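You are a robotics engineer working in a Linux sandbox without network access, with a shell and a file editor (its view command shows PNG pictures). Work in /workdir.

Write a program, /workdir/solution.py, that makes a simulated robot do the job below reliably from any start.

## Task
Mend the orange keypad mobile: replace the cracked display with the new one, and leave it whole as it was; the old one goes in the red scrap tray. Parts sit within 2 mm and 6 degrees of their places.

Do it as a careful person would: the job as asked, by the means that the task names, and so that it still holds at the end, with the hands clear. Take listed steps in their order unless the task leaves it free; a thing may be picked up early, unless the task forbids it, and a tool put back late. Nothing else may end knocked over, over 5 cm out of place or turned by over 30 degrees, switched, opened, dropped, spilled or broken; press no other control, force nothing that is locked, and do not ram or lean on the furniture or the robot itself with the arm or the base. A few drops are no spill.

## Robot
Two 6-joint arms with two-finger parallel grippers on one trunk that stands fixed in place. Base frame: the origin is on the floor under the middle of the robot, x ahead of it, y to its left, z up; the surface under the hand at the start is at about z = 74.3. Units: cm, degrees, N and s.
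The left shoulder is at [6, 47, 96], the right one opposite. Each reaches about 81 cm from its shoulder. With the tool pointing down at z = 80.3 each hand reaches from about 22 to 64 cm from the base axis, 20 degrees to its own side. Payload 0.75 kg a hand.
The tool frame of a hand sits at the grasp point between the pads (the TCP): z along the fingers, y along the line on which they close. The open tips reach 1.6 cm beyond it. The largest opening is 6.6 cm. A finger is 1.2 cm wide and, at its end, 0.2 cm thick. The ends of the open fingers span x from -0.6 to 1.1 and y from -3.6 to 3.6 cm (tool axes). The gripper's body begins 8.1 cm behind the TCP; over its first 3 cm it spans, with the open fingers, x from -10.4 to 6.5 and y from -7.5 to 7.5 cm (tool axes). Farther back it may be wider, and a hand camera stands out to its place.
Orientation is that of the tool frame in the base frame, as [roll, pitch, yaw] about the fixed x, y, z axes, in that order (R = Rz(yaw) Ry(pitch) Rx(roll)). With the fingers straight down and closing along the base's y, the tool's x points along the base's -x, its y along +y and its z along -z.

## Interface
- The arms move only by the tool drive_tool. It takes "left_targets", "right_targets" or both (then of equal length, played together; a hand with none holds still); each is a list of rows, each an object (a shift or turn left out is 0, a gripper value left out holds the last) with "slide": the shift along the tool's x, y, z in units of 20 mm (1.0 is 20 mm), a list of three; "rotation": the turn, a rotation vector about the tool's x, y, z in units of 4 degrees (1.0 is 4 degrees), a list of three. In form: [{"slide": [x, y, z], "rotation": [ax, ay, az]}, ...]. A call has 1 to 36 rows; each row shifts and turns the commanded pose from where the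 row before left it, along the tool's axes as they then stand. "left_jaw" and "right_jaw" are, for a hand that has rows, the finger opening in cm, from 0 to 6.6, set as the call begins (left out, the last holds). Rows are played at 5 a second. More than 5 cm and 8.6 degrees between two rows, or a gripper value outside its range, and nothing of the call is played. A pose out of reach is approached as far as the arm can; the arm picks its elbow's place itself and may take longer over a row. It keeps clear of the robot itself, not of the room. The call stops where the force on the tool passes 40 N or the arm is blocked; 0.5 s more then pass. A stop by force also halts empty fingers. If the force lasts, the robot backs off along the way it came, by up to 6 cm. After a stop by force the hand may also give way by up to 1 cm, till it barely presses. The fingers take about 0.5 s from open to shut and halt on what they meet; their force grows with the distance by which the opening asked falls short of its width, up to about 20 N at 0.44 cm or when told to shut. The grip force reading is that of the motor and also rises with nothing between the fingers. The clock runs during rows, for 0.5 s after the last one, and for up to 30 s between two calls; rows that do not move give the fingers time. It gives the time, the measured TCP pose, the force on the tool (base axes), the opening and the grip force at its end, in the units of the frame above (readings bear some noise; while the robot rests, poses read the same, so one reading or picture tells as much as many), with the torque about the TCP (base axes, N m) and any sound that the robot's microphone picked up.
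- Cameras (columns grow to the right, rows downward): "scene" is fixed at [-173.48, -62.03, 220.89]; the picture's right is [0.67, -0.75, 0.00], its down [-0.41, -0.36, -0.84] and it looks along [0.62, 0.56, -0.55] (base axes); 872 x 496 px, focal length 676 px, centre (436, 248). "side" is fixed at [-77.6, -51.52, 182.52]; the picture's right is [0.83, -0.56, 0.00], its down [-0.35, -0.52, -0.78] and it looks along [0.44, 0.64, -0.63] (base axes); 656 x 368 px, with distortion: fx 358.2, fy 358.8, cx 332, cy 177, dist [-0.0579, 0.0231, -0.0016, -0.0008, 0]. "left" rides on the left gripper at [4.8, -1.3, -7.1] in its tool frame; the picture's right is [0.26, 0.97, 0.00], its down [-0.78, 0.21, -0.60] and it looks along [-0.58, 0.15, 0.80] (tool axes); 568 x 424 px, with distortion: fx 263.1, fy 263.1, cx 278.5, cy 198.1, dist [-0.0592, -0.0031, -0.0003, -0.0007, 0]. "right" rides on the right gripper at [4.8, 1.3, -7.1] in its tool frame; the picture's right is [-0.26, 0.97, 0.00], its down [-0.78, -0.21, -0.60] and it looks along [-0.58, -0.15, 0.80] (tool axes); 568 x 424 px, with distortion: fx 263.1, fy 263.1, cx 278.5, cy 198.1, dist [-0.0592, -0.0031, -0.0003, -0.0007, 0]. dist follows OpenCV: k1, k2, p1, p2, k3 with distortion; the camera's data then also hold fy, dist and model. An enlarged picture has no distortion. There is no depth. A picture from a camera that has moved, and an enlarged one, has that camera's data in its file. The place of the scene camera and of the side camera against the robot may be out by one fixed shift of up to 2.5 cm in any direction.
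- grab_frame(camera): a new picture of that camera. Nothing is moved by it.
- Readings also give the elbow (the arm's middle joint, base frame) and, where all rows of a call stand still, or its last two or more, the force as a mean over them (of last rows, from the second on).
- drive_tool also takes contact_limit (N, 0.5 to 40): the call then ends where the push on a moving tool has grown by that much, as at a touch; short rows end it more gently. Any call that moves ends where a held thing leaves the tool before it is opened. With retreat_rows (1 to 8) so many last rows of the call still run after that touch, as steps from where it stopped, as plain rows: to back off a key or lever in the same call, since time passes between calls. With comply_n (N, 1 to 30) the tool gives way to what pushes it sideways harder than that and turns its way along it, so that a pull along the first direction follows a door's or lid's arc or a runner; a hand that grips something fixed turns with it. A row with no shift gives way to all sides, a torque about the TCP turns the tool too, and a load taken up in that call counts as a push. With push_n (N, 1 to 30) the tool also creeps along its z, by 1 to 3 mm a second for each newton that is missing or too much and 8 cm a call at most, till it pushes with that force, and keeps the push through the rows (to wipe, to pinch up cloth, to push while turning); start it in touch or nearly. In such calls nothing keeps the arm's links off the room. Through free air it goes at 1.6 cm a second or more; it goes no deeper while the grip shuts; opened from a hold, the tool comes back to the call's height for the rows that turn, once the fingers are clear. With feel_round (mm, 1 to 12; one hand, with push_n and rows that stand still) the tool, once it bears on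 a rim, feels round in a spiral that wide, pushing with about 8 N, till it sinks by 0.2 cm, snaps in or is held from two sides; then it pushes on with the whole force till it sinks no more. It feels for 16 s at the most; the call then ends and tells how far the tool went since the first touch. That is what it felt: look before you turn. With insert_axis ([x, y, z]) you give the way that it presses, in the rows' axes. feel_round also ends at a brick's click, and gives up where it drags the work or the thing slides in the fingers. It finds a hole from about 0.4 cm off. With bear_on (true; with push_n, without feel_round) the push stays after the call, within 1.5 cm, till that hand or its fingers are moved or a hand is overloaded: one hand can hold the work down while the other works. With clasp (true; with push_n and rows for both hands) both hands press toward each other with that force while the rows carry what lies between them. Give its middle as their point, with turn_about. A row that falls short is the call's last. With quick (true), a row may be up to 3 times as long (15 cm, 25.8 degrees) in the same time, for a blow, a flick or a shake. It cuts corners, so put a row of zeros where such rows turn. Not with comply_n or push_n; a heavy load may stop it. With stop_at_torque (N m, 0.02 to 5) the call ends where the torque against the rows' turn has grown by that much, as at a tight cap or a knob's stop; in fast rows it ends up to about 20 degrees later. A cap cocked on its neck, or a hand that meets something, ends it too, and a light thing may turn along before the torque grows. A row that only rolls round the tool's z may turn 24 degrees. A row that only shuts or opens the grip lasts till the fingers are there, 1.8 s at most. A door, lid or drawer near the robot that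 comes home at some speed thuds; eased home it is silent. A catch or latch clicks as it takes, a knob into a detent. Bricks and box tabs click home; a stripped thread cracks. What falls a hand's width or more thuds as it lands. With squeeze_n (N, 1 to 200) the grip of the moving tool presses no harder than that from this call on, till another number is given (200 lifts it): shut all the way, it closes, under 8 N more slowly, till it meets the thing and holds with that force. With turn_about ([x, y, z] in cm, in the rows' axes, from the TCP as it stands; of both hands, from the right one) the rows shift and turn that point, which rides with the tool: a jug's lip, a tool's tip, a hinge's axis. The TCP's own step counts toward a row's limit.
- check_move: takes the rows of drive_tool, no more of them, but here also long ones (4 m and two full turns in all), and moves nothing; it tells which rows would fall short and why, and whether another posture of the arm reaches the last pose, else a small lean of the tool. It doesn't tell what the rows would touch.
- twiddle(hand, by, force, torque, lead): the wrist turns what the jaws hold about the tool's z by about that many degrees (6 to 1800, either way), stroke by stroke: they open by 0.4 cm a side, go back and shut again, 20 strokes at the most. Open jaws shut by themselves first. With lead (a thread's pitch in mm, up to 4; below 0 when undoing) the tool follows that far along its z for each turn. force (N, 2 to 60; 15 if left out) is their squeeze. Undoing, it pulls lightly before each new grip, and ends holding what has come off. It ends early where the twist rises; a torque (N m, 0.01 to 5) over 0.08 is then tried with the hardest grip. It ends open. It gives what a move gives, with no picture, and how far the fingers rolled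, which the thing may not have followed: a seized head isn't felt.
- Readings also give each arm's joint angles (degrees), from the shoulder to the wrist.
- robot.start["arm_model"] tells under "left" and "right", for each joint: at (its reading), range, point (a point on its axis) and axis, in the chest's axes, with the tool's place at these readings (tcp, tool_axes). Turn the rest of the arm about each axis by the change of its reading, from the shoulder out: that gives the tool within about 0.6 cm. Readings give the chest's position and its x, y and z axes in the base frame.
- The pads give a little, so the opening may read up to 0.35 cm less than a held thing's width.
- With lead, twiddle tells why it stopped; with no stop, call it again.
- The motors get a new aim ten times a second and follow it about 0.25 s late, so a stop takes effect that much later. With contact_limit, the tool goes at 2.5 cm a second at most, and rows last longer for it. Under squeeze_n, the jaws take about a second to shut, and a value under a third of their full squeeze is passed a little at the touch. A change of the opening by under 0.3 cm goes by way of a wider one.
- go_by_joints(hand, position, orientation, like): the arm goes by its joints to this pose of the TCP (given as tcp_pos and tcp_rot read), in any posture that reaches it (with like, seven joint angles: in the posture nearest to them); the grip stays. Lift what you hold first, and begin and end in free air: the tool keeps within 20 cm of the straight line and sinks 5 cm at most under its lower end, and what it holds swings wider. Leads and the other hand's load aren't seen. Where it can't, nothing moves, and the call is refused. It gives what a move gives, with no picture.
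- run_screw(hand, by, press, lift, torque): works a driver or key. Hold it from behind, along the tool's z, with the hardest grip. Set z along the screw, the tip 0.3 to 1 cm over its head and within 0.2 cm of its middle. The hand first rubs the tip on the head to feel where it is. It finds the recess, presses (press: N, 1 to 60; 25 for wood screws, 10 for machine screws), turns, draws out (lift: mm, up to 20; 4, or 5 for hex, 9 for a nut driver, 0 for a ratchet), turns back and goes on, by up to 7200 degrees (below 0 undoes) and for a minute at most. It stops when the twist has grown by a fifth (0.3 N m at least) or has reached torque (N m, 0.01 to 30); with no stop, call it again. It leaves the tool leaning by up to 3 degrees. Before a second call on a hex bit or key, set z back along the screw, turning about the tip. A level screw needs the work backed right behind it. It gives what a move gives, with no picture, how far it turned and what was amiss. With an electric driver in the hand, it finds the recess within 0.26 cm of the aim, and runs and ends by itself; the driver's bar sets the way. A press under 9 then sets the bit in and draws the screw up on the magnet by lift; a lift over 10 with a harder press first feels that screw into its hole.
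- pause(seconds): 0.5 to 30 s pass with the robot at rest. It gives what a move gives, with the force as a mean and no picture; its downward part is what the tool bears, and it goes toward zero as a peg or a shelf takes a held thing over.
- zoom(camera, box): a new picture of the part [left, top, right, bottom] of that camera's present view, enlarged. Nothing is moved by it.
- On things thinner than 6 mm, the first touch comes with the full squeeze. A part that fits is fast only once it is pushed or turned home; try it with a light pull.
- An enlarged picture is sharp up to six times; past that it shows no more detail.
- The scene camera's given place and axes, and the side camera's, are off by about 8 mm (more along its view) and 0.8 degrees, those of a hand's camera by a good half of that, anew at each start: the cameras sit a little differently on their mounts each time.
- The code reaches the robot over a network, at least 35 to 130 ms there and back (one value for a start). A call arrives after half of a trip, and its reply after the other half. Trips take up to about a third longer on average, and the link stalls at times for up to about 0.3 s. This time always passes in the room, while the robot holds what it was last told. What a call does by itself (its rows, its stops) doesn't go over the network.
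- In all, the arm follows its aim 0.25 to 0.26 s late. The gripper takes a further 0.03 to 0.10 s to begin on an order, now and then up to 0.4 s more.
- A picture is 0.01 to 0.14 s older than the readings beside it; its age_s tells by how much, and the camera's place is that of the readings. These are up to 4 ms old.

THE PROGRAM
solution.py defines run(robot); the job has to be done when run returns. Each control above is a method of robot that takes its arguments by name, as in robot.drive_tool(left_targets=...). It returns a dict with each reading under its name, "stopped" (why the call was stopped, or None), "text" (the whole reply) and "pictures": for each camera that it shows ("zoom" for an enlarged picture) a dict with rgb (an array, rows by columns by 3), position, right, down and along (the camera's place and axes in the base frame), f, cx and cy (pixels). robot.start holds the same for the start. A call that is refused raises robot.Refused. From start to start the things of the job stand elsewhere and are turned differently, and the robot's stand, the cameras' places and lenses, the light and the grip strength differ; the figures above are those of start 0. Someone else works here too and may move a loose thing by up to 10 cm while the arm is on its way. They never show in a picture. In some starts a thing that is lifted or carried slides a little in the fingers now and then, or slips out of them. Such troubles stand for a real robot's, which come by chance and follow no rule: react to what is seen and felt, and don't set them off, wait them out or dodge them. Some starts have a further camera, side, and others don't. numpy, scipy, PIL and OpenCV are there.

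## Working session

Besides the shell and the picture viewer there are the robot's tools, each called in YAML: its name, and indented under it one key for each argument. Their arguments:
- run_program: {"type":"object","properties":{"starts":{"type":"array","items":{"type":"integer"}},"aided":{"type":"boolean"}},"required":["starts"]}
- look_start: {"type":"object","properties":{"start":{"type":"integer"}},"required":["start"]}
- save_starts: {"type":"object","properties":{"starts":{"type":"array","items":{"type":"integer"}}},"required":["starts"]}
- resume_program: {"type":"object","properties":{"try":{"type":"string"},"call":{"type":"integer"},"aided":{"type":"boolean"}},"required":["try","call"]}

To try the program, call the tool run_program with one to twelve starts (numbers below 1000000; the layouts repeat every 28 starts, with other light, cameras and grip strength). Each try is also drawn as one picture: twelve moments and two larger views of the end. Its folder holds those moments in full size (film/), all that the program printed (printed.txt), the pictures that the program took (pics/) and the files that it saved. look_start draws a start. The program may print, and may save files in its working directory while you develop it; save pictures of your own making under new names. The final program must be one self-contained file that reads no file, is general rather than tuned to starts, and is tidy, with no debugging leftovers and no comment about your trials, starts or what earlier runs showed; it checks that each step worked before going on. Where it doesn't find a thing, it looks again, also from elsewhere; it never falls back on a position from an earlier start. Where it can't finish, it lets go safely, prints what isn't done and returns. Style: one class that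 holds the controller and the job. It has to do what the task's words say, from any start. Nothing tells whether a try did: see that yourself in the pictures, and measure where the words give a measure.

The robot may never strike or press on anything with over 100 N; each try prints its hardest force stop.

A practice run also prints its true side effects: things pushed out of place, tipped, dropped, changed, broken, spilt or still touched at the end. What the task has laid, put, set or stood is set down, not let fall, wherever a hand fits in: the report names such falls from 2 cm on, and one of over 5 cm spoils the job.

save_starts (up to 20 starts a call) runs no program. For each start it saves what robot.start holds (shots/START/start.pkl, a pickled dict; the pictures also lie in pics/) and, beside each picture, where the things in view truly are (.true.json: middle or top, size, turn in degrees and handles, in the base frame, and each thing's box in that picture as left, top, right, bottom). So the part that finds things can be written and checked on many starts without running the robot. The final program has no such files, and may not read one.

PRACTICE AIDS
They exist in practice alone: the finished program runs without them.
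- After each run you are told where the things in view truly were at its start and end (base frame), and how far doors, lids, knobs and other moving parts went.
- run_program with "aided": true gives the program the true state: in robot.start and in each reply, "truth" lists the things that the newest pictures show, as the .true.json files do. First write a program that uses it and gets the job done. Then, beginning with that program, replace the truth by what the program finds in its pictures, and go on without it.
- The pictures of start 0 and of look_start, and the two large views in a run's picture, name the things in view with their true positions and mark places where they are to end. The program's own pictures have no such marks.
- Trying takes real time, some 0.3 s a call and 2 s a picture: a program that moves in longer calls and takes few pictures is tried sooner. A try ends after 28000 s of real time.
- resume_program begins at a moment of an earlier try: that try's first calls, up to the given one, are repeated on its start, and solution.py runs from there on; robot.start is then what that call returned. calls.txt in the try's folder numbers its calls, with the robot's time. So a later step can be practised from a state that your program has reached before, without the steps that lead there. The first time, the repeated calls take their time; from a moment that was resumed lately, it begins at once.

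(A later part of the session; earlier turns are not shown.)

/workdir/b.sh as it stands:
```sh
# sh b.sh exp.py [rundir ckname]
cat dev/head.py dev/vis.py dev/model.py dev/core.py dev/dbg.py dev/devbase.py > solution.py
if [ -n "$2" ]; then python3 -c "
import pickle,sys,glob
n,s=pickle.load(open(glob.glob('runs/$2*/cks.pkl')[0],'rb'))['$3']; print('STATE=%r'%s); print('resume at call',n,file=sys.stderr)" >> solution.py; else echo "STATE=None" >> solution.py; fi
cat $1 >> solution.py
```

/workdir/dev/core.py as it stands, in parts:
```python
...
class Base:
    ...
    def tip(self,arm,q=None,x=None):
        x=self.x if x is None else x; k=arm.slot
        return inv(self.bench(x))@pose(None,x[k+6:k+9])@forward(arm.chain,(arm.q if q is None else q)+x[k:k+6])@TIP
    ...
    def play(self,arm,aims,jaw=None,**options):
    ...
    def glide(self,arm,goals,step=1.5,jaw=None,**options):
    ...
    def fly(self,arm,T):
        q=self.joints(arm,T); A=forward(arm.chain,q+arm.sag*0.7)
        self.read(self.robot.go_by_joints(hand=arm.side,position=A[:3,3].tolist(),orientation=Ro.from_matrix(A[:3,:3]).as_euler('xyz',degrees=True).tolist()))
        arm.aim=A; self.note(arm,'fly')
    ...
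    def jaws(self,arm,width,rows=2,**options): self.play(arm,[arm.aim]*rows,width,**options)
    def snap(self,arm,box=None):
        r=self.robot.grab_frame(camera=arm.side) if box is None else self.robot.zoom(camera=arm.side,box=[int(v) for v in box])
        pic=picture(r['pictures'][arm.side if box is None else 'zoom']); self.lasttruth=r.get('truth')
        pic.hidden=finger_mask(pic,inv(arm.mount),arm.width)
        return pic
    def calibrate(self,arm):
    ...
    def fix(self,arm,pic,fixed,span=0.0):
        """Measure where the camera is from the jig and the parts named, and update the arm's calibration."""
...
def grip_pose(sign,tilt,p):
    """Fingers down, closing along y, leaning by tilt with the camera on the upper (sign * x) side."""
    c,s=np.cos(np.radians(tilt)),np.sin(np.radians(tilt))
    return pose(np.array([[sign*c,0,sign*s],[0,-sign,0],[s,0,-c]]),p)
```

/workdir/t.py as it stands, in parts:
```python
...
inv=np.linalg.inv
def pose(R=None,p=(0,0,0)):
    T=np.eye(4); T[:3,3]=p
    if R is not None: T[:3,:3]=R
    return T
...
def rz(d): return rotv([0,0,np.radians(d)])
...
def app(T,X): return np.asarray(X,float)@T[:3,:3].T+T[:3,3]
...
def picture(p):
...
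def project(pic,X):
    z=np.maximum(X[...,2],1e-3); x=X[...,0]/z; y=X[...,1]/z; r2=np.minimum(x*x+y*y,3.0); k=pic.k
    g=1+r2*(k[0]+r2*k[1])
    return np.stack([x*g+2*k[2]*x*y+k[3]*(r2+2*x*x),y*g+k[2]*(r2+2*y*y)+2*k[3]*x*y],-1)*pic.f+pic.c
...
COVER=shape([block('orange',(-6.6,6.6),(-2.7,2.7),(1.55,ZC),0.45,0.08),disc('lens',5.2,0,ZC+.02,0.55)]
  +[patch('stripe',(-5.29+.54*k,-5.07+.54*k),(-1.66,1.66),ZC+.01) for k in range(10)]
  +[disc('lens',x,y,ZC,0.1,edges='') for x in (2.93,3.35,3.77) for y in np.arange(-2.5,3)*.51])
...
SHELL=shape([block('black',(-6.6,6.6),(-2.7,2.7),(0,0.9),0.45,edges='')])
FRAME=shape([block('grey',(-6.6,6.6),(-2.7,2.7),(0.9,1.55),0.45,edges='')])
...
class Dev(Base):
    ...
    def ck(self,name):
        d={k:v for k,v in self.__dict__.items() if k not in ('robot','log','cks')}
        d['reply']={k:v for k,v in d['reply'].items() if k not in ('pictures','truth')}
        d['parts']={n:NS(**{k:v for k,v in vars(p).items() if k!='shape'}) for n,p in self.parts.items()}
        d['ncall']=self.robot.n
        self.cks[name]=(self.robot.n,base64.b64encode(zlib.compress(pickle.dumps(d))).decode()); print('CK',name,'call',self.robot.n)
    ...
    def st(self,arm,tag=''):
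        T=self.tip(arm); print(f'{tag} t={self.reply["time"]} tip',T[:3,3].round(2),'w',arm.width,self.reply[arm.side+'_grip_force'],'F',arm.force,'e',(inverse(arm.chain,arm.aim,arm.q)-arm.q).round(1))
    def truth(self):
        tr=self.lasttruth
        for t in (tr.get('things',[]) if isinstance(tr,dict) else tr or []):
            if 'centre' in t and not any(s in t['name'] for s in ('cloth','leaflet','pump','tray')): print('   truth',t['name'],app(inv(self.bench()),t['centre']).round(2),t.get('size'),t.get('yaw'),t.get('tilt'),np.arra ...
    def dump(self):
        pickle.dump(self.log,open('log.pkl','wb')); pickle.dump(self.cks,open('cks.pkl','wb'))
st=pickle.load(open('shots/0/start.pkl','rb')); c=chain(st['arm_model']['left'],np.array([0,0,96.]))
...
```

```bash
cd /workdir; cat runs/014_start0/printed.txt
```

```text
first 52.2 [ 0.05  0.15 -0.34 -0.13  0.22  0.23] [-0.05 -1.45 -0.11  0.13 -0.32 -0.23] [ 3.7 -3.5 -0.5]
j4 53.0 [ 0.05  0.15 -0.3  -0.11  0.05  0.22] [-0.05 -1.45 -0.15  0.11 -0.3  -0.22] [ 4.4 -3.6  0. ]
j4 53.8 [ 0.04  0.13 -0.28 -0.11  0.05  0.21] [-0.04 -1.43 -0.17  0.11 -0.45 -0.21] [ 2.6 -1.7  0. ]
j4 54.5 [ 0.04  0.15 -0.12 -0.   -0.52 -0.06] [-0.04 -1.45 -0.33  0.   -0.03  0.06] [ 4.3 -4.8 -0.6]
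j4 55.3 [ 0.05  0.09  0.09  0.01 -0.83  0.01] [-0.05 -1.39 -0.54 -0.01  0.13 -0.01] [ 3.3 -4.4 -0.4]
j4 56.1 [ 0.05  0.13  0.03  0.01 -0.8   0.02] [-0.05 -1.43 -0.48 -0.01 -0.05 -0.02] [-0.8  0.  -0.6]
j4 56.9 [ 0.05  0.11  0.02  0.   -0.77  0.02] [-0.05 -1.41 -0.47 -0.   -0.23 -0.02] [ 0.  -0.5 -0.9]
j4 57.6 [ 0.05  0.14 -0.05  0.   -0.73  0.03] [-0.05 -1.44 -0.4  -0.   -0.12 -0.03] [-0.8  0.9 -0.6]
j4 58.4 [ 0.05  0.13 -0.06 -0.   -0.72  0.03] [-0.05 -1.43 -0.39  0.    0.02 -0.03] [ 2.4 -2.2 -1.2]
j4 59.2 [ 0.04  0.11 -0.04  0.   -0.72  0.03] [-0.04 -1.41 -0.41 -0.    0.17 -0.03] [ 2.6 -2.8 -0.3]
j4 59.9 [ 0.02  0.1  -0.02  0.06 -0.5  -0.02] [-0.02 -1.4  -0.43 -0.06  0.1   0.02] [ 0.1 -1.1 -1.6]
j4 60.7 [ 0.02  0.06  0.04  0.06 -0.52 -0.02] [-0.02 -1.36 -0.49 -0.06  0.27  0.02] [ 5.2 -4.7 -0.2]
j4 61.5 [ 0.01  0.06  0.04  0.04 -0.38 -0.02] [-0.01 -1.36 -0.49 -0.04  0.28  0.02] [-0.2 -0.6 -0.2]
j4 62.2 [ 0.01  0.05  0.04  0.04 -0.37 -0.02] [-0.01 -1.35 -0.49 -0.04  0.42  0.02] [ 2.  -2.4 -1.2]
j4 63.0 [ 0.01  0.07  0.25  0.03 -0.31 -0.05] [-0.01 -1.37 -0.7  -0.03  0.51  0.05] [ 5.  -5.1 -0.8]
j4 63.7 [ 0.03  0.02  0.31 -0.01 -0.05 -0.02] [-0.03 -1.32 -0.76  0.01  0.1   0.02] [-2.4  2.4 -0.3]
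j4 64.5 [ 0.01  0.08 -0.04  0.06  0.17 -0.03] [-0.01 -1.38 -0.41 -0.06 -0.27  0.03] [-3.7  3.  -0.3]
j2 65.3 [-0.    0.03 -0.14  0.14 -0.19 -0.24] [ 0.   -1.33 -0.56 -0.14  0.09  0.24] [ 4.7 -3.7 -0.1]
j2 66.0 [-0.    0.05 -0.21  0.14 -0.15 -0.23] [ 0.   -1.35 -0.74 -0.14  0.05  0.23] [-0.6  0.9 -1. ]
j2 66.8 [ 0.04  0.05 -0.53  0.1   0.16 -0.12] [-0.04 -1.35 -0.67 -0.1  -0.26  0.12] [-3.1  2.4 -1. ]
j2 67.6 [ 0.01  0.03 -0.67 -0.17  0.02 -0.09] [-0.01 -1.33 -0.78  0.17 -0.12  0.09] [-0.4 -0.1 -0.4]
j2 68.3 [-0.01  0.04 -1.16 -0.14  0.09 -0.14] [ 0.01 -1.34 -0.54  0.14 -0.19  0.14] [-2.9  2.8 -1.3]
j2 69.1 [ 0.    0.08 -1.52 -0.13  0.29 -0.17] [-0.   -1.38 -0.43  0.13 -0.39  0.17] [-3.2  3.  -0.9]
j2 69.8 [ 0.02  0.03 -1.46 -0.19 -0.09 -0.04] [-0.02 -1.33 -0.74  0.19 -0.01  0.04] [ 1.  -0.9  0.4]
j2 70.6 [-0.01 -0.03 -1.36 -0.09 -0.2  -0.11] [ 0.01 -1.27 -0.59  0.09  0.1   0.11] [ 2.9 -3.2 -0.4]
j2 71.4 [-0.   -0.01 -1.39 -0.09 -0.18 -0.1 ] [ 0.   -1.29 -0.31  0.09  0.08  0.1 ] [-0.1 -0.8 -1.4]
j2 72.1 [-0.01 -0.02 -1.29 -0.1  -0.14 -0.12] [ 0.01 -1.28 -0.16  0.1   0.04  0.12] [ 4.7 -4.6  0.4]
j2 72.9 [-0.01  0.02 -0.98 -0.03 -0.13 -0.22] [ 0.01 -1.32 -0.22  0.03  0.03  0.22] [ 4.3 -3.6  0.7]
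j2 73.7 [-0.   -0.05 -0.51 -0.05 -0.26 -0.18] [ 0.   -1.25 -0.44  0.05  0.16  0.18] [ 4.1 -3.6 -0.5]
j2 74.4 [ 0.   -0.04 -0.27 -0.08 -0.24 -0.1 ] [-0.   -1.26 -0.43  0.08  0.14  0.1 ] [ 2.4 -1.9  0. ]
j2 75.2 [ 0.01 -0.09  0.06 -0.16 -0.31 -0.11] [-0.01 -1.21 -0.51  0.16  0.21  0.11] [ 3.6 -2.9 -0.5]
j2 76.0 [ 0.03 -0.06  0.24 -0.11 -0.31 -0.05] [-0.03 -1.24 -0.44  0.11  0.21  0.05] [ 4.7 -4.4 -0.3]
j2 76.7 [ 0.04 -0.06  0.47 -0.13 -0.26 -0.08] [-0.04 -1.24 -0.42  0.13  0.16  0.08] [ 3.9 -3.5  0.2]
j2 77.5 [ 0.04 -0.1   0.44 -0.15 -0.06 -0.05] [-0.04 -1.2  -0.64  0.15 -0.04  0.05] [-3.5  3.4 -0.6]
j2 78.2 [-0.   -0.03  0.07 -0.07  0.2  -0.17] [ 0.   -1.27 -0.52  0.07 -0.3   0.17] [-2.7  1.4 -0.8]
j3 79.0 [ 0.01 -0.03  0.03 -0.07  0.24 -0.15] [-0.01 -1.27 -0.48 -0.13 -0.34  0.15] [-1.1  0.3 -0.4]
j3 79.8 [-0.   -0.05  0.03 -0.35  0.11 -0.14] [ 0.   -1.25 -0.48 -0.05 -0.21  0.14] [ 1.9 -0.6 -0.1]
j3 80.5 [-0.   -0.05  0.03 -0.35  0.11 -0.14] [ 0.   -1.25 -0.48 -0.25 -0.21  0.14] [ 1.5 -1.4 -0.4]
j3 81.3 [ 0.04 -0.13  0.14 -0.64 -0.09 -0.07] [-0.04 -1.17 -0.59 -0.16 -0.01  0.07] [ 1.2 -0.8 -0.3]
j3 82.1 [ 0.03 -0.17  0.22 -0.61 -0.26 -0.1 ] [-0.03 -1.13 -0.67 -0.39  0.16  0.1 ] [ 3.4 -2.2 -0.4]
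j3 82.8 [ 0.02 -0.07  0.02 -1.02  0.02 -0.02] [-0.02 -1.23 -0.47  0.22 -0.12  0.02] [-4.2  3.3 -1.1]
j3 83.6 [ 0.02 -0.1   0.03 -1.04  0.02  0.09] [-0.02 -1.2  -0.48  0.44 -0.12 -0.09] [-3.   1.8  0.6]
j3 84.3 [ 0.   -0.09  0.05 -0.49 -0.03 -0.06] [-0.   -1.21 -0.5   0.09 -0.07  0.06] [ 0.7 -1.  -0.5]
j3 85.1 [-0.   -0.15  0.17 -0.47 -0.23 -0.09] [ 0.   -1.15 -0.62  0.27  0.13  0.09] [ 3.4 -3.6 -0.2]
j3 85.9 [-0.   -0.15  0.17 -0.47 -0.23 -0.09] [ 0.   -1.15 -0.62  0.47  0.13  0.09] [ 3.4 -2.4  0. ]
j3 86.7 [ 0.   -0.13  0.09 -0.09 -0.05  0.14] [-0.   -1.17 -0.54  0.29 -0.05 -0.14] [-1.5  1.6 -0.5]
j3 87.5 [ 0.02 -0.08 -0.1  -0.14  0.2   0.3 ] [-0.02 -1.22 -0.35  0.54 -0.3  -0.3 ] [-3.4  3.5 -1.1]
j3 88.3 [ 0.03 -0.15 -0.01  0.38 -0.04 -0.02] [-0.03 -1.15 -0.44 -0.18 -0.06  0.02] [ 2.5 -2.3  0.6]
j3 89.2 [-0.   -0.11 -0.06 -0.01  0.01  0.13] [ 0.   -1.19 -0.39  0.01 -0.11 -0.13] [-2.1  1.8 -1. ]
j1 89.9 [-0.   -0.15 -0.01 -0.01 -0.01  0.13] [ 0.   -1.55 -0.44  0.01 -0.09 -0.13] [-0.2  0.1 -0.8]
j1 90.7 [-0.03 -0.17  0.04  0.1  -0.07 -0.04] [ 0.03 -1.93 -0.49 -0.1  -0.03  0.04] [ 6.2 -4.6 -2. ]
j1 91.5 [ 0.03 -0.41  0.04 -0.11 -0.2   0.04] [-0.03 -2.09 -0.49  0.11  0.1  -0.04] [ 6.3 -6.  -2. ]
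j1 92.3 [ 0.01 -0.74 -0.02 -0.11 -0.1   0.09] [-0.01 -2.16 -0.43  0.11  0.   -0.09] [ 4.8 -5.1 -1.4]
j1 93.0 [-0.01 -0.82  0.06 -0.04 -0.01  0.04] [ 0.01 -2.48 -0.51  0.04 -0.09 -0.04] [ 0.5 -1.8 -3.1]
j1 93.8 [-0.   -1.46 -0.09  0.08  0.17 -0.06] [ 0.   -2.24 -0.36 -0.08 -0.27  0.06] [ 5.6 -4.7 -1.2]
j1 94.6 [ 0.01 -1.51 -0.06 -0.2   0.03 -0.02] [-0.01 -1.79 -0.39  0.2  -0.13  0.02] [ 4.3 -4.2 -1.1]
j1 95.4 [ 0.   -1.5  -0.1  -0.2   0.06 -0.02] [-0.   -1.4  -0.35  0.2  -0.16  0.02] [ 2.6 -2.  -0.7]
j1 96.2 [ 0.   -1.51 -0.07 -0.18 -0.09 -0.03] [-0.   -0.99 -0.38  0.18 -0.01  0.03] [ 0.4 -1.3  0.5]
j1 96.9 [ 0.   -1.51 -0.07 -0.18 -0.09 -0.03] [-0.   -0.59 -0.38  0.18 -0.01  0.03] [-1.4  0.   1.5]
j1 97.7 [ 0.   -1.27 -0.08 -0.19 -0.04 -0.07] [-0.   -0.43 -0.37  0.19 -0.06  0.07] [-2.5  1.4  0.7]
j1 98.5 [ 0.03 -1.05 -0.03 -0.23 -0.05  0.03] [-0.03 -0.25 -0.42  0.23 -0.05 -0.03] [-0.7  1.8  1.4]
j1 99.2 [ 0.02 -0.6  -0.02 -0.18 -0.02  0.01] [-0.02 -0.3  -0.43  0.18 -0.08 -0.01] [-0.7  1.4  1.3]
j1 100.0 [ 0.01 -0.23 -0.07 -0.19 -0.05 -0.05] [-0.01 -0.27 -0.38  0.19 -0.05  0.05] [0.  0.9 0.9]
j1 100.8 [ 0.   -0.19 -0.01 -0.11 -0.07 -0.11] [-0.   -0.71 -0.44  0.11 -0.03  0.11] [-3.9  3.5 -0.4]
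j1 101.5 [ 0.03 -0.16 -0.05 -0.2   0.01 -0.04] [-0.03 -1.14 -0.4   0.2  -0.11  0.04] [-1.4  1.5 -0.7]
j0 102.3 [ 0.03 -0.15 -0.09 -0.2   0.03 -0.03] [-0.13 -1.15 -0.36  0.2  -0.13  0.03] [-2.4  1.4 -0.6]
j0 103.0 [ 0.03 -0.16 -0.09 -0.2   0.05 -0.03] [-0.23 -1.14 -0.36  0.2  -0.15  0.03] [-3.1  2.8  0.1]
j0 103.8 [-0.05 -0.14 -0.14 -0.23  0.05  0.1 ] [-0.25 -1.16 -0.31  0.23 -0.15 -0.1 ] [-1.3  2.  -1.4]
j0 104.6 [-0.19 -0.14 -0.18 -0.22  0.09  0.07] [-0.21 -1.16 -0.27  0.22 -0.19 -0.07] [-2.1  1.6 -0.9]
j0 105.3 [-0.27 -0.18 -0.1  -0.22  0.05  0.08] [-0.23 -1.12 -0.35  0.22 -0.15 -0.08] [-1.9  1.4 -0.2]
j0 106.1 [-0.28 -0.17 -0.14 -0.22  0.08  0.07] [-0.12 -1.13 -0.31  0.22 -0.18 -0.07] [-1.6  2.   0.2]
j0 106.8 [-0.28 -0.18 -0.14 -0.23  0.09  0.08] [-0.02 -1.12 -0.31  0.23 -0.19 -0.08] [-1.5  1.4  0.1]
j0 107.6 [-0.29 -0.22 -0.04 -0.15 -0.04  0.12] [ 0.09 -1.08 -0.41  0.15 -0.06 -0.12] [-1.7  1.4 -0.6]
j0 108.4 [-0.26 -0.18 -0.12 -0.1   0.05  0.23] [ 0.16 -1.12 -0.33  0.1  -0.15 -0.23] [-1.7  0.9 -0.7]
j0 109.2 [-0.24 -0.2  -0.1  -0.14  0.01  0.07] [ 0.24 -1.1  -0.35  0.14 -0.11 -0.07] [-3.2  2.  -0.4]
j0 109.9 [-0.09 -0.21 -0.15 -0.14  0.07  0.03] [ 0.19 -1.09 -0.3   0.14 -0.17 -0.03] [-2.2  1.5 -0.1]
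j0 110.7 [ 0.04 -0.18 -0.15 -0.14  0.03  0.06] [ 0.16 -1.12 -0.3   0.14 -0.13 -0.06] [ 1.3 -1.4 -0.2]
j0 111.5 [ 0.05 -0.18 -0.15 -0.14  0.03  0.07] [ 0.05 -1.12 -0.3   0.14 -0.13 -0.07] [-1.6  1.9 -0.8]
j0 112.2 [ 0.05 -0.18 -0.15 -0.14  0.03  0.07] [-0.05 -1.12 -0.3   0.14 -0.13 -0.07] [ 0.3 -0.1  0.5]
j5 113.0 [ 0.04 -0.19 -0.12 -0.14  0.02  0.06] [-0.04 -1.11 -0.33  0.14 -0.12 -0.26] [ 0.5 -0.9 -0.7]
j5 113.7 [ 0.04 -0.19 -0.12 -0.14  0.02  0.06] [-0.04 -1.11 -0.33  0.14 -0.12 -0.46] [ 0.9 -2.1 -0.1]
j5 114.5 [ 0.06 -0.11 -0.3  -0.17  0.24 -0.29] [-0.06 -1.19 -0.15  0.17 -0.34 -0.31] [-2.2  3.3 -1.4]
j5 115.2 [ 0.03 -0.16 -0.2  -0.08  0.14 -0.36] [-0.03 -1.14 -0.25  0.08 -0.24 -0.44] [-3.5  2.8 -0.7]
j5 116.0 [ 0.03 -0.14 -0.27 -0.08  0.18 -0.35] [-0.03 -1.16 -0.18  0.08 -0.28 -0.25] [-2.6  2.9 -0.1]
j5 116.8 [ 0.03 -0.14 -0.27 -0.08  0.18 -0.35] [-0.03 -1.16 -0.18  0.08 -0.28 -0.05] [-1.8  2.3 -0.3]
j5 117.5 [ 0.03 -0.14 -0.27 -0.08  0.18 -0.35] [-0.03 -1.16 -0.18  0.08 -0.28  0.15] [ 1.5 -1.5  0.1]
j5 118.3 [ 0.03 -0.15 -0.24 -0.08  0.18  0.04] [-0.03 -1.15 -0.21  0.08 -0.28 -0.04] [-0.8  1.  -0.3]
j5 119.1 [ 0.03 -0.14 -0.28 -0.08  0.21  0.04] [-0.03 -1.16 -0.17  0.08 -0.31  0.16] [0.5 0.4 0. ]
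j5 119.8 [ 0.04 -0.17 -0.19 -0.13  0.1   0.36] [-0.04 -1.13 -0.26  0.13 -0.2   0.04] [ 2.4 -3.1  0.7]
j5 120.6 [ 0.05 -0.19 -0.16 -0.13  0.08  0.36] [-0.05 -1.11 -0.29  0.13 -0.18 -0.16] [ 2.4 -2.8 -0.7]
j5 121.4 [ 0.05 -0.19 -0.16 -0.13  0.08  0.36] [-0.05 -1.11 -0.29  0.13 -0.18 -0.36] [-2.2  1.5 -0.3]
```

```bash
cd /workdir; cat > dev/e10.py <<'E'
def goto(S,arm,G,tol=.12,tries=3,step=.6,**k):
    for _ in range(tries):
        S.glide(arm,[G],step,**k)
        if np.abs(S.tip(arm)[:3,3]-G[:3,3]).max()<tol: break
def watch(S,R):
    C=inv(S.tip(R)@R.mount); pic0=S.pic0
    uv=project(pic0,app(C,[(-8,-3,0),(8,-3,0),(-8,3,3.5),(8,3,3.5),(-8,-3,3),(8,3,0)]))
    lo,hi=np.maximum(uv.min(0),0),np.minimum(uv.max(0),pic0.size); S.snap(R,(*lo,*hi)); S.truth()
def views(S,L,ps=(((0,0,8),15),((3,0,4),15),((-2,0,4),30),((3,-4,5),15),((3,4,5),15))):
    for p,t in ps:
        S.glide(L,[grip_pose(1,t,p)],jaw=6.6); S.fix(L,S.snap(L),[],.5); S.truth() if p==ps[0][0] else 0; S.snap(L,(130,0,450,260))
def move(S,L,R,x,z,w,zb,to,lift=1.5,obs=False):
    print('MOVE',x,z,w)
    S.glide(L,[grip_pose(1,15,(x,0,z+1.5))],jaw=min(w+1.2,6.6)); S.fix(L,S.snap(L),[],.3)
    goto(S,L,grip_pose(1,15,(x,0,z))); S.st(L,'down')
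    S.jaws(L,0,5); S.st(L,'shut'); z=S.tip(L)[2,3]
    if obs: watch(S,R)
    for k in range(14):
        S.play(L,[pose(None,(0,0,.5))@L.aim]); S.st(L,'pull')
        if obs and ('pop' in S.reply['text'] or k%2): watch(S,R)
        if S.tip(L)[2,3]>z+lift: break
    S.snap(L); S.snap(L,(130,0,450,320)); watch(S,R)
    zt=z-zb-2
    S.glide(L,[grip_pose(1,15,(x,0,z+lift+.5)),grip_pose(1,15,(*to,z+lift+.5)),grip_pose(1,15,(*to,zt+.8))])
    S.glide(L,[grip_pose(1,15,(*to,zt-.2))],.3); S.st(L,'set')
    S.jaws(L,min(w+1.2,6.6),3)
    S.glide(L,[grip_pose(1,15,(*to,1))],jaw=min(w+1.2,6.6)); S.snap(L); S.snap(L,(130,0,450,320))
    S.glide(L,[grip_pose(1,15,(*to,5))],jaw=6.6); S.snap(L,(130,0,450,320)); S.truth()
def run(robot):
    S=Dev(robot); L=S.arms['left']; R=S.arms['right']
    try:
        S.x[:4]=[45,4,76.3,-90]; S.pic0=picture(robot.start['pictures']['right']); S.pic0.rgb=S.pic0.raw=None
        S.parts=dict(shell=NS(shape=SHELL,T=np.eye(4)),frame=NS(shape=FRAME,T=np.eye(4)),cover=NS(shape=COVER,T=np.eye(4)))
        S.fly(R,pose(rz(-40),(19,-9,5))@grip_pose(1,-30,(0,0,0)))
        S.fly(L,grip_pose(1,15,(0,-13,9)))
        S.calibrate(L)
        S.fix(L,S.snap(L),['cover'],2.5)
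        S.glide(L,[grip_pose(1,15,(0,0,8))]); S.fix(L,S.snap(L),['cover'],.8)
        S.ck('cover')
        move(S,L,R,0,2.0,5.4,1.5,(-5,-19),obs=True); del S.parts['cover']; views(S,L); S.ck('small')
        move(S,L,R,-2.85,1.7,4,1.0,(7,-19))
        move(S,L,R,3.35,1.7,3,1.0,(-10.5,0))
        move(S,L,R,5.2,1.7,1.2,1.0,(11.5,0)); views(S,L); S.ck('frame')
        move(S,L,R,0,1.1,5.4,.35,(-5,-11),lift=1.8,obs=True); del S.parts['frame']; views(S,L); S.ck('board')
    finally: S.dump()
E
sh b.sh dev/e10.py
```

```text
(no output)
```

run_program:
  starts: [0]
  aided: true

```text
start 0: the program ran to its end; ended at 223 s after 188 calls; force stops 1, the hardest at 44 N; side effects: none; picture: runs/015_start0/film.png
truly, at the start (base frame, cm): new display middle [51.1, -11.9, 75.1], turned -89.0 degrees; front shell middle [45.0, 4.0, 76.9], turned -90.0 degrees; grey middle frame middle [45.0, 4.0, 77.3], turned -90.0 degrees; orange back cover middle [45.0, 4.0, 78.2], turned -90.0 degrees; red scrap tray top [38.8, -16.1, 74.7], turned 89.0 degrees; red scrap tray middle [38.8, -16.1, 75.5], turned 89.0 degrees; white spray pump middle [28.5, -34.3, 78.7], turned -90.0 degrees; yellow cloth middle [46.0, -37.5, 75.5]; phone repair leaflet middle [71.2, -4.8, 87.3], turned -91.0 degrees
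truly, at the end (base frame, cm): new display middle [51.1, -11.9, 75.1], turned -89.0 degrees; blue main board middle [45.0, 4.0, 77.4], turned -90.0 degrees; green phone battery middle [25.3, -2.5, 74.8], turned -84.0 degrees; black speaker box middle [44.9, 0.7, 77.8], turned -95.0 degrees; camera module middle [40.3, -2.7, 74.9], turned -64.0 degrees; front shell middle [45.0, 4.0, 76.9], turned -90.0 degrees; grey middle frame middle [25.2, -5.3, 75.3], turned -84.0 degrees; orange back cover middle [26.1, 8.8, 74.7], turned -90.0 degrees; cracked display middle [45.0, 0.8, 76.9], turned -90.0 degrees; red scrap tray top [38.8, -16.1, 74.7], turned 89.0 degrees; red scrap tray middle [38.8, -16.1, 75.5], turned 89.0 degrees; white spray pump middle [28.5, -34.3, 78.7], turned -90.0 degrees; yellow cloth middle [46.0, -37.5, 75.5]; phone repair leaflet middle [71.2, -4.8, 87.3], turned -91.0 degrees
 None ['stops so far: 1, the hardest at 44 N']
  ! 192.8 None ['stops so far: 1, the hardest at 44 N']
  ! 194.7 None ['stops so far: 1, the hardest at 44 N']
set t=194.7 tip [ -6.96 -10.1   23.22] w 0.01 14.8 F [-3.4  3.  -1.1] e [ 3.4 16.1 -6.2 -2.9  3.3  5. ]
  ! 196.7 None ['stops so far: 1, the hardest at 44 N']
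  ! 201.0 None ['stops so far: 1, the hardest at 44 N']
  ! 203.5 None ['stops so far: 1, the hardest at 44 N']
   truth new display [15.67  6.28 -0.87] [5.2, 4.2, 0.5] -89.0 13 [-2.  -0.3]
   truth blue main board [-0.13 -0.07  1.43] [12.4, 4.7, 0.4] -90.0 0 [0.9 1.3]
   truth green phone battery [  6.67 -19.66  -1.17] [5.3, 4.0, 1.0] -84.0 0 [-2. -1.]
   truth black speaker box [ 3.17 -0.11  1.83] [1.5, 3.0, 1.0] -95.0 0 [1. 2.]
   truth camera module [ 6.64 -4.66 -1.07] [1.2, 1.2, 0.9] -64.0 90 [-2.  -0.8]
   truth front shell [-0.13 -0.07  0.93] [13.2, 5.4, 1.3] -90.0 0 [0.  1.3]
   truth grey middle frame [  9.47 -19.72  -0.67] [13.2, 5.4, 1.4] -84.0 4 [-2.1  0.1]
   truth orange back cover [ -4.64 -19.04  -1.27] [13.2, 5.4, 0.9] -90.0 0 [-2.  -1.1]
  ! 206.6 None ['stops so far: 1, the hardest at 44 N']
fix left share 0.93 n 341 jump [ 0.02 -0.01 -0.03 -0.01  0.07 -0.09] tip [-1.41  1.51 21.56]
   truth new display [15.67  6.29 -0.85] [5.2, 4.2, 0.5] -89.0 13 [-2.  -0.3]
   truth blue main board [-0.13 -0.06  1.45] [12.4, 4.7, 0.4] -90.0 0 [0.9 1.3]
   truth green phone battery [  6.68 -19.66  -1.15] [5.3, 4.0, 1.0] -84.0 0 [-2. -1.]
   truth black speaker box [ 3.17 -0.11  1.85] [1.5, 3.0, 1.0] -95.0 0 [1. 2.]
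   truth camera module [ 6.64 -4.66 -1.05] [1.2, 1.2, 0.9] -64.0 90 [-2.  -0.8]
   truth front shell [-0.13 -0.06  0.95] [13.2, 5.4, 1.3] -90.0 0 [0.  1.3]
   truth grey middle frame [  9.48 -19.71  -0.65] [13.2, 5.4, 1.4] -84.0 4 [-2.1  0.1]
   truth orange back cover [ -4.64 -19.03  -1.25] [13.2, 5.4, 0.9] -90.0 0 [-2.  -1.1]
  ! 210.9 None ['stops so far: 1, the hardest at 44 N']
fix left share 0.98 n 361 jump [ 0.01  0.01  0.02 -0.01  0.07  0.03] tip [ 2.48  2.05 18.29]
  ! 214.9 None ['stops so far: 1, the hardest at 44 N']
fix left share 0.91 n 315 jump [-0.01 -0.03 -0.01  0.01  0.05 -0.04] tip [-2.45  2.31 17.27]
  ! 218.7 None ['stops so far: 1, the hardest at 44 N']
fix left share 0.97 n 339 jump [-0.02  0.01  0.02  0.01  0.02  0.04] tip [ 2.32 -2.18 18.68]
  ! 222.8 None ['stops so far: 1, the hardest at 44 N']
fix left share 0.92 n 305 jump [ 0.07 -0.04 -0.02 -0.08 -0.04  0.01] tip [ 1.96  6.13 19.85]
CK board call 188
```

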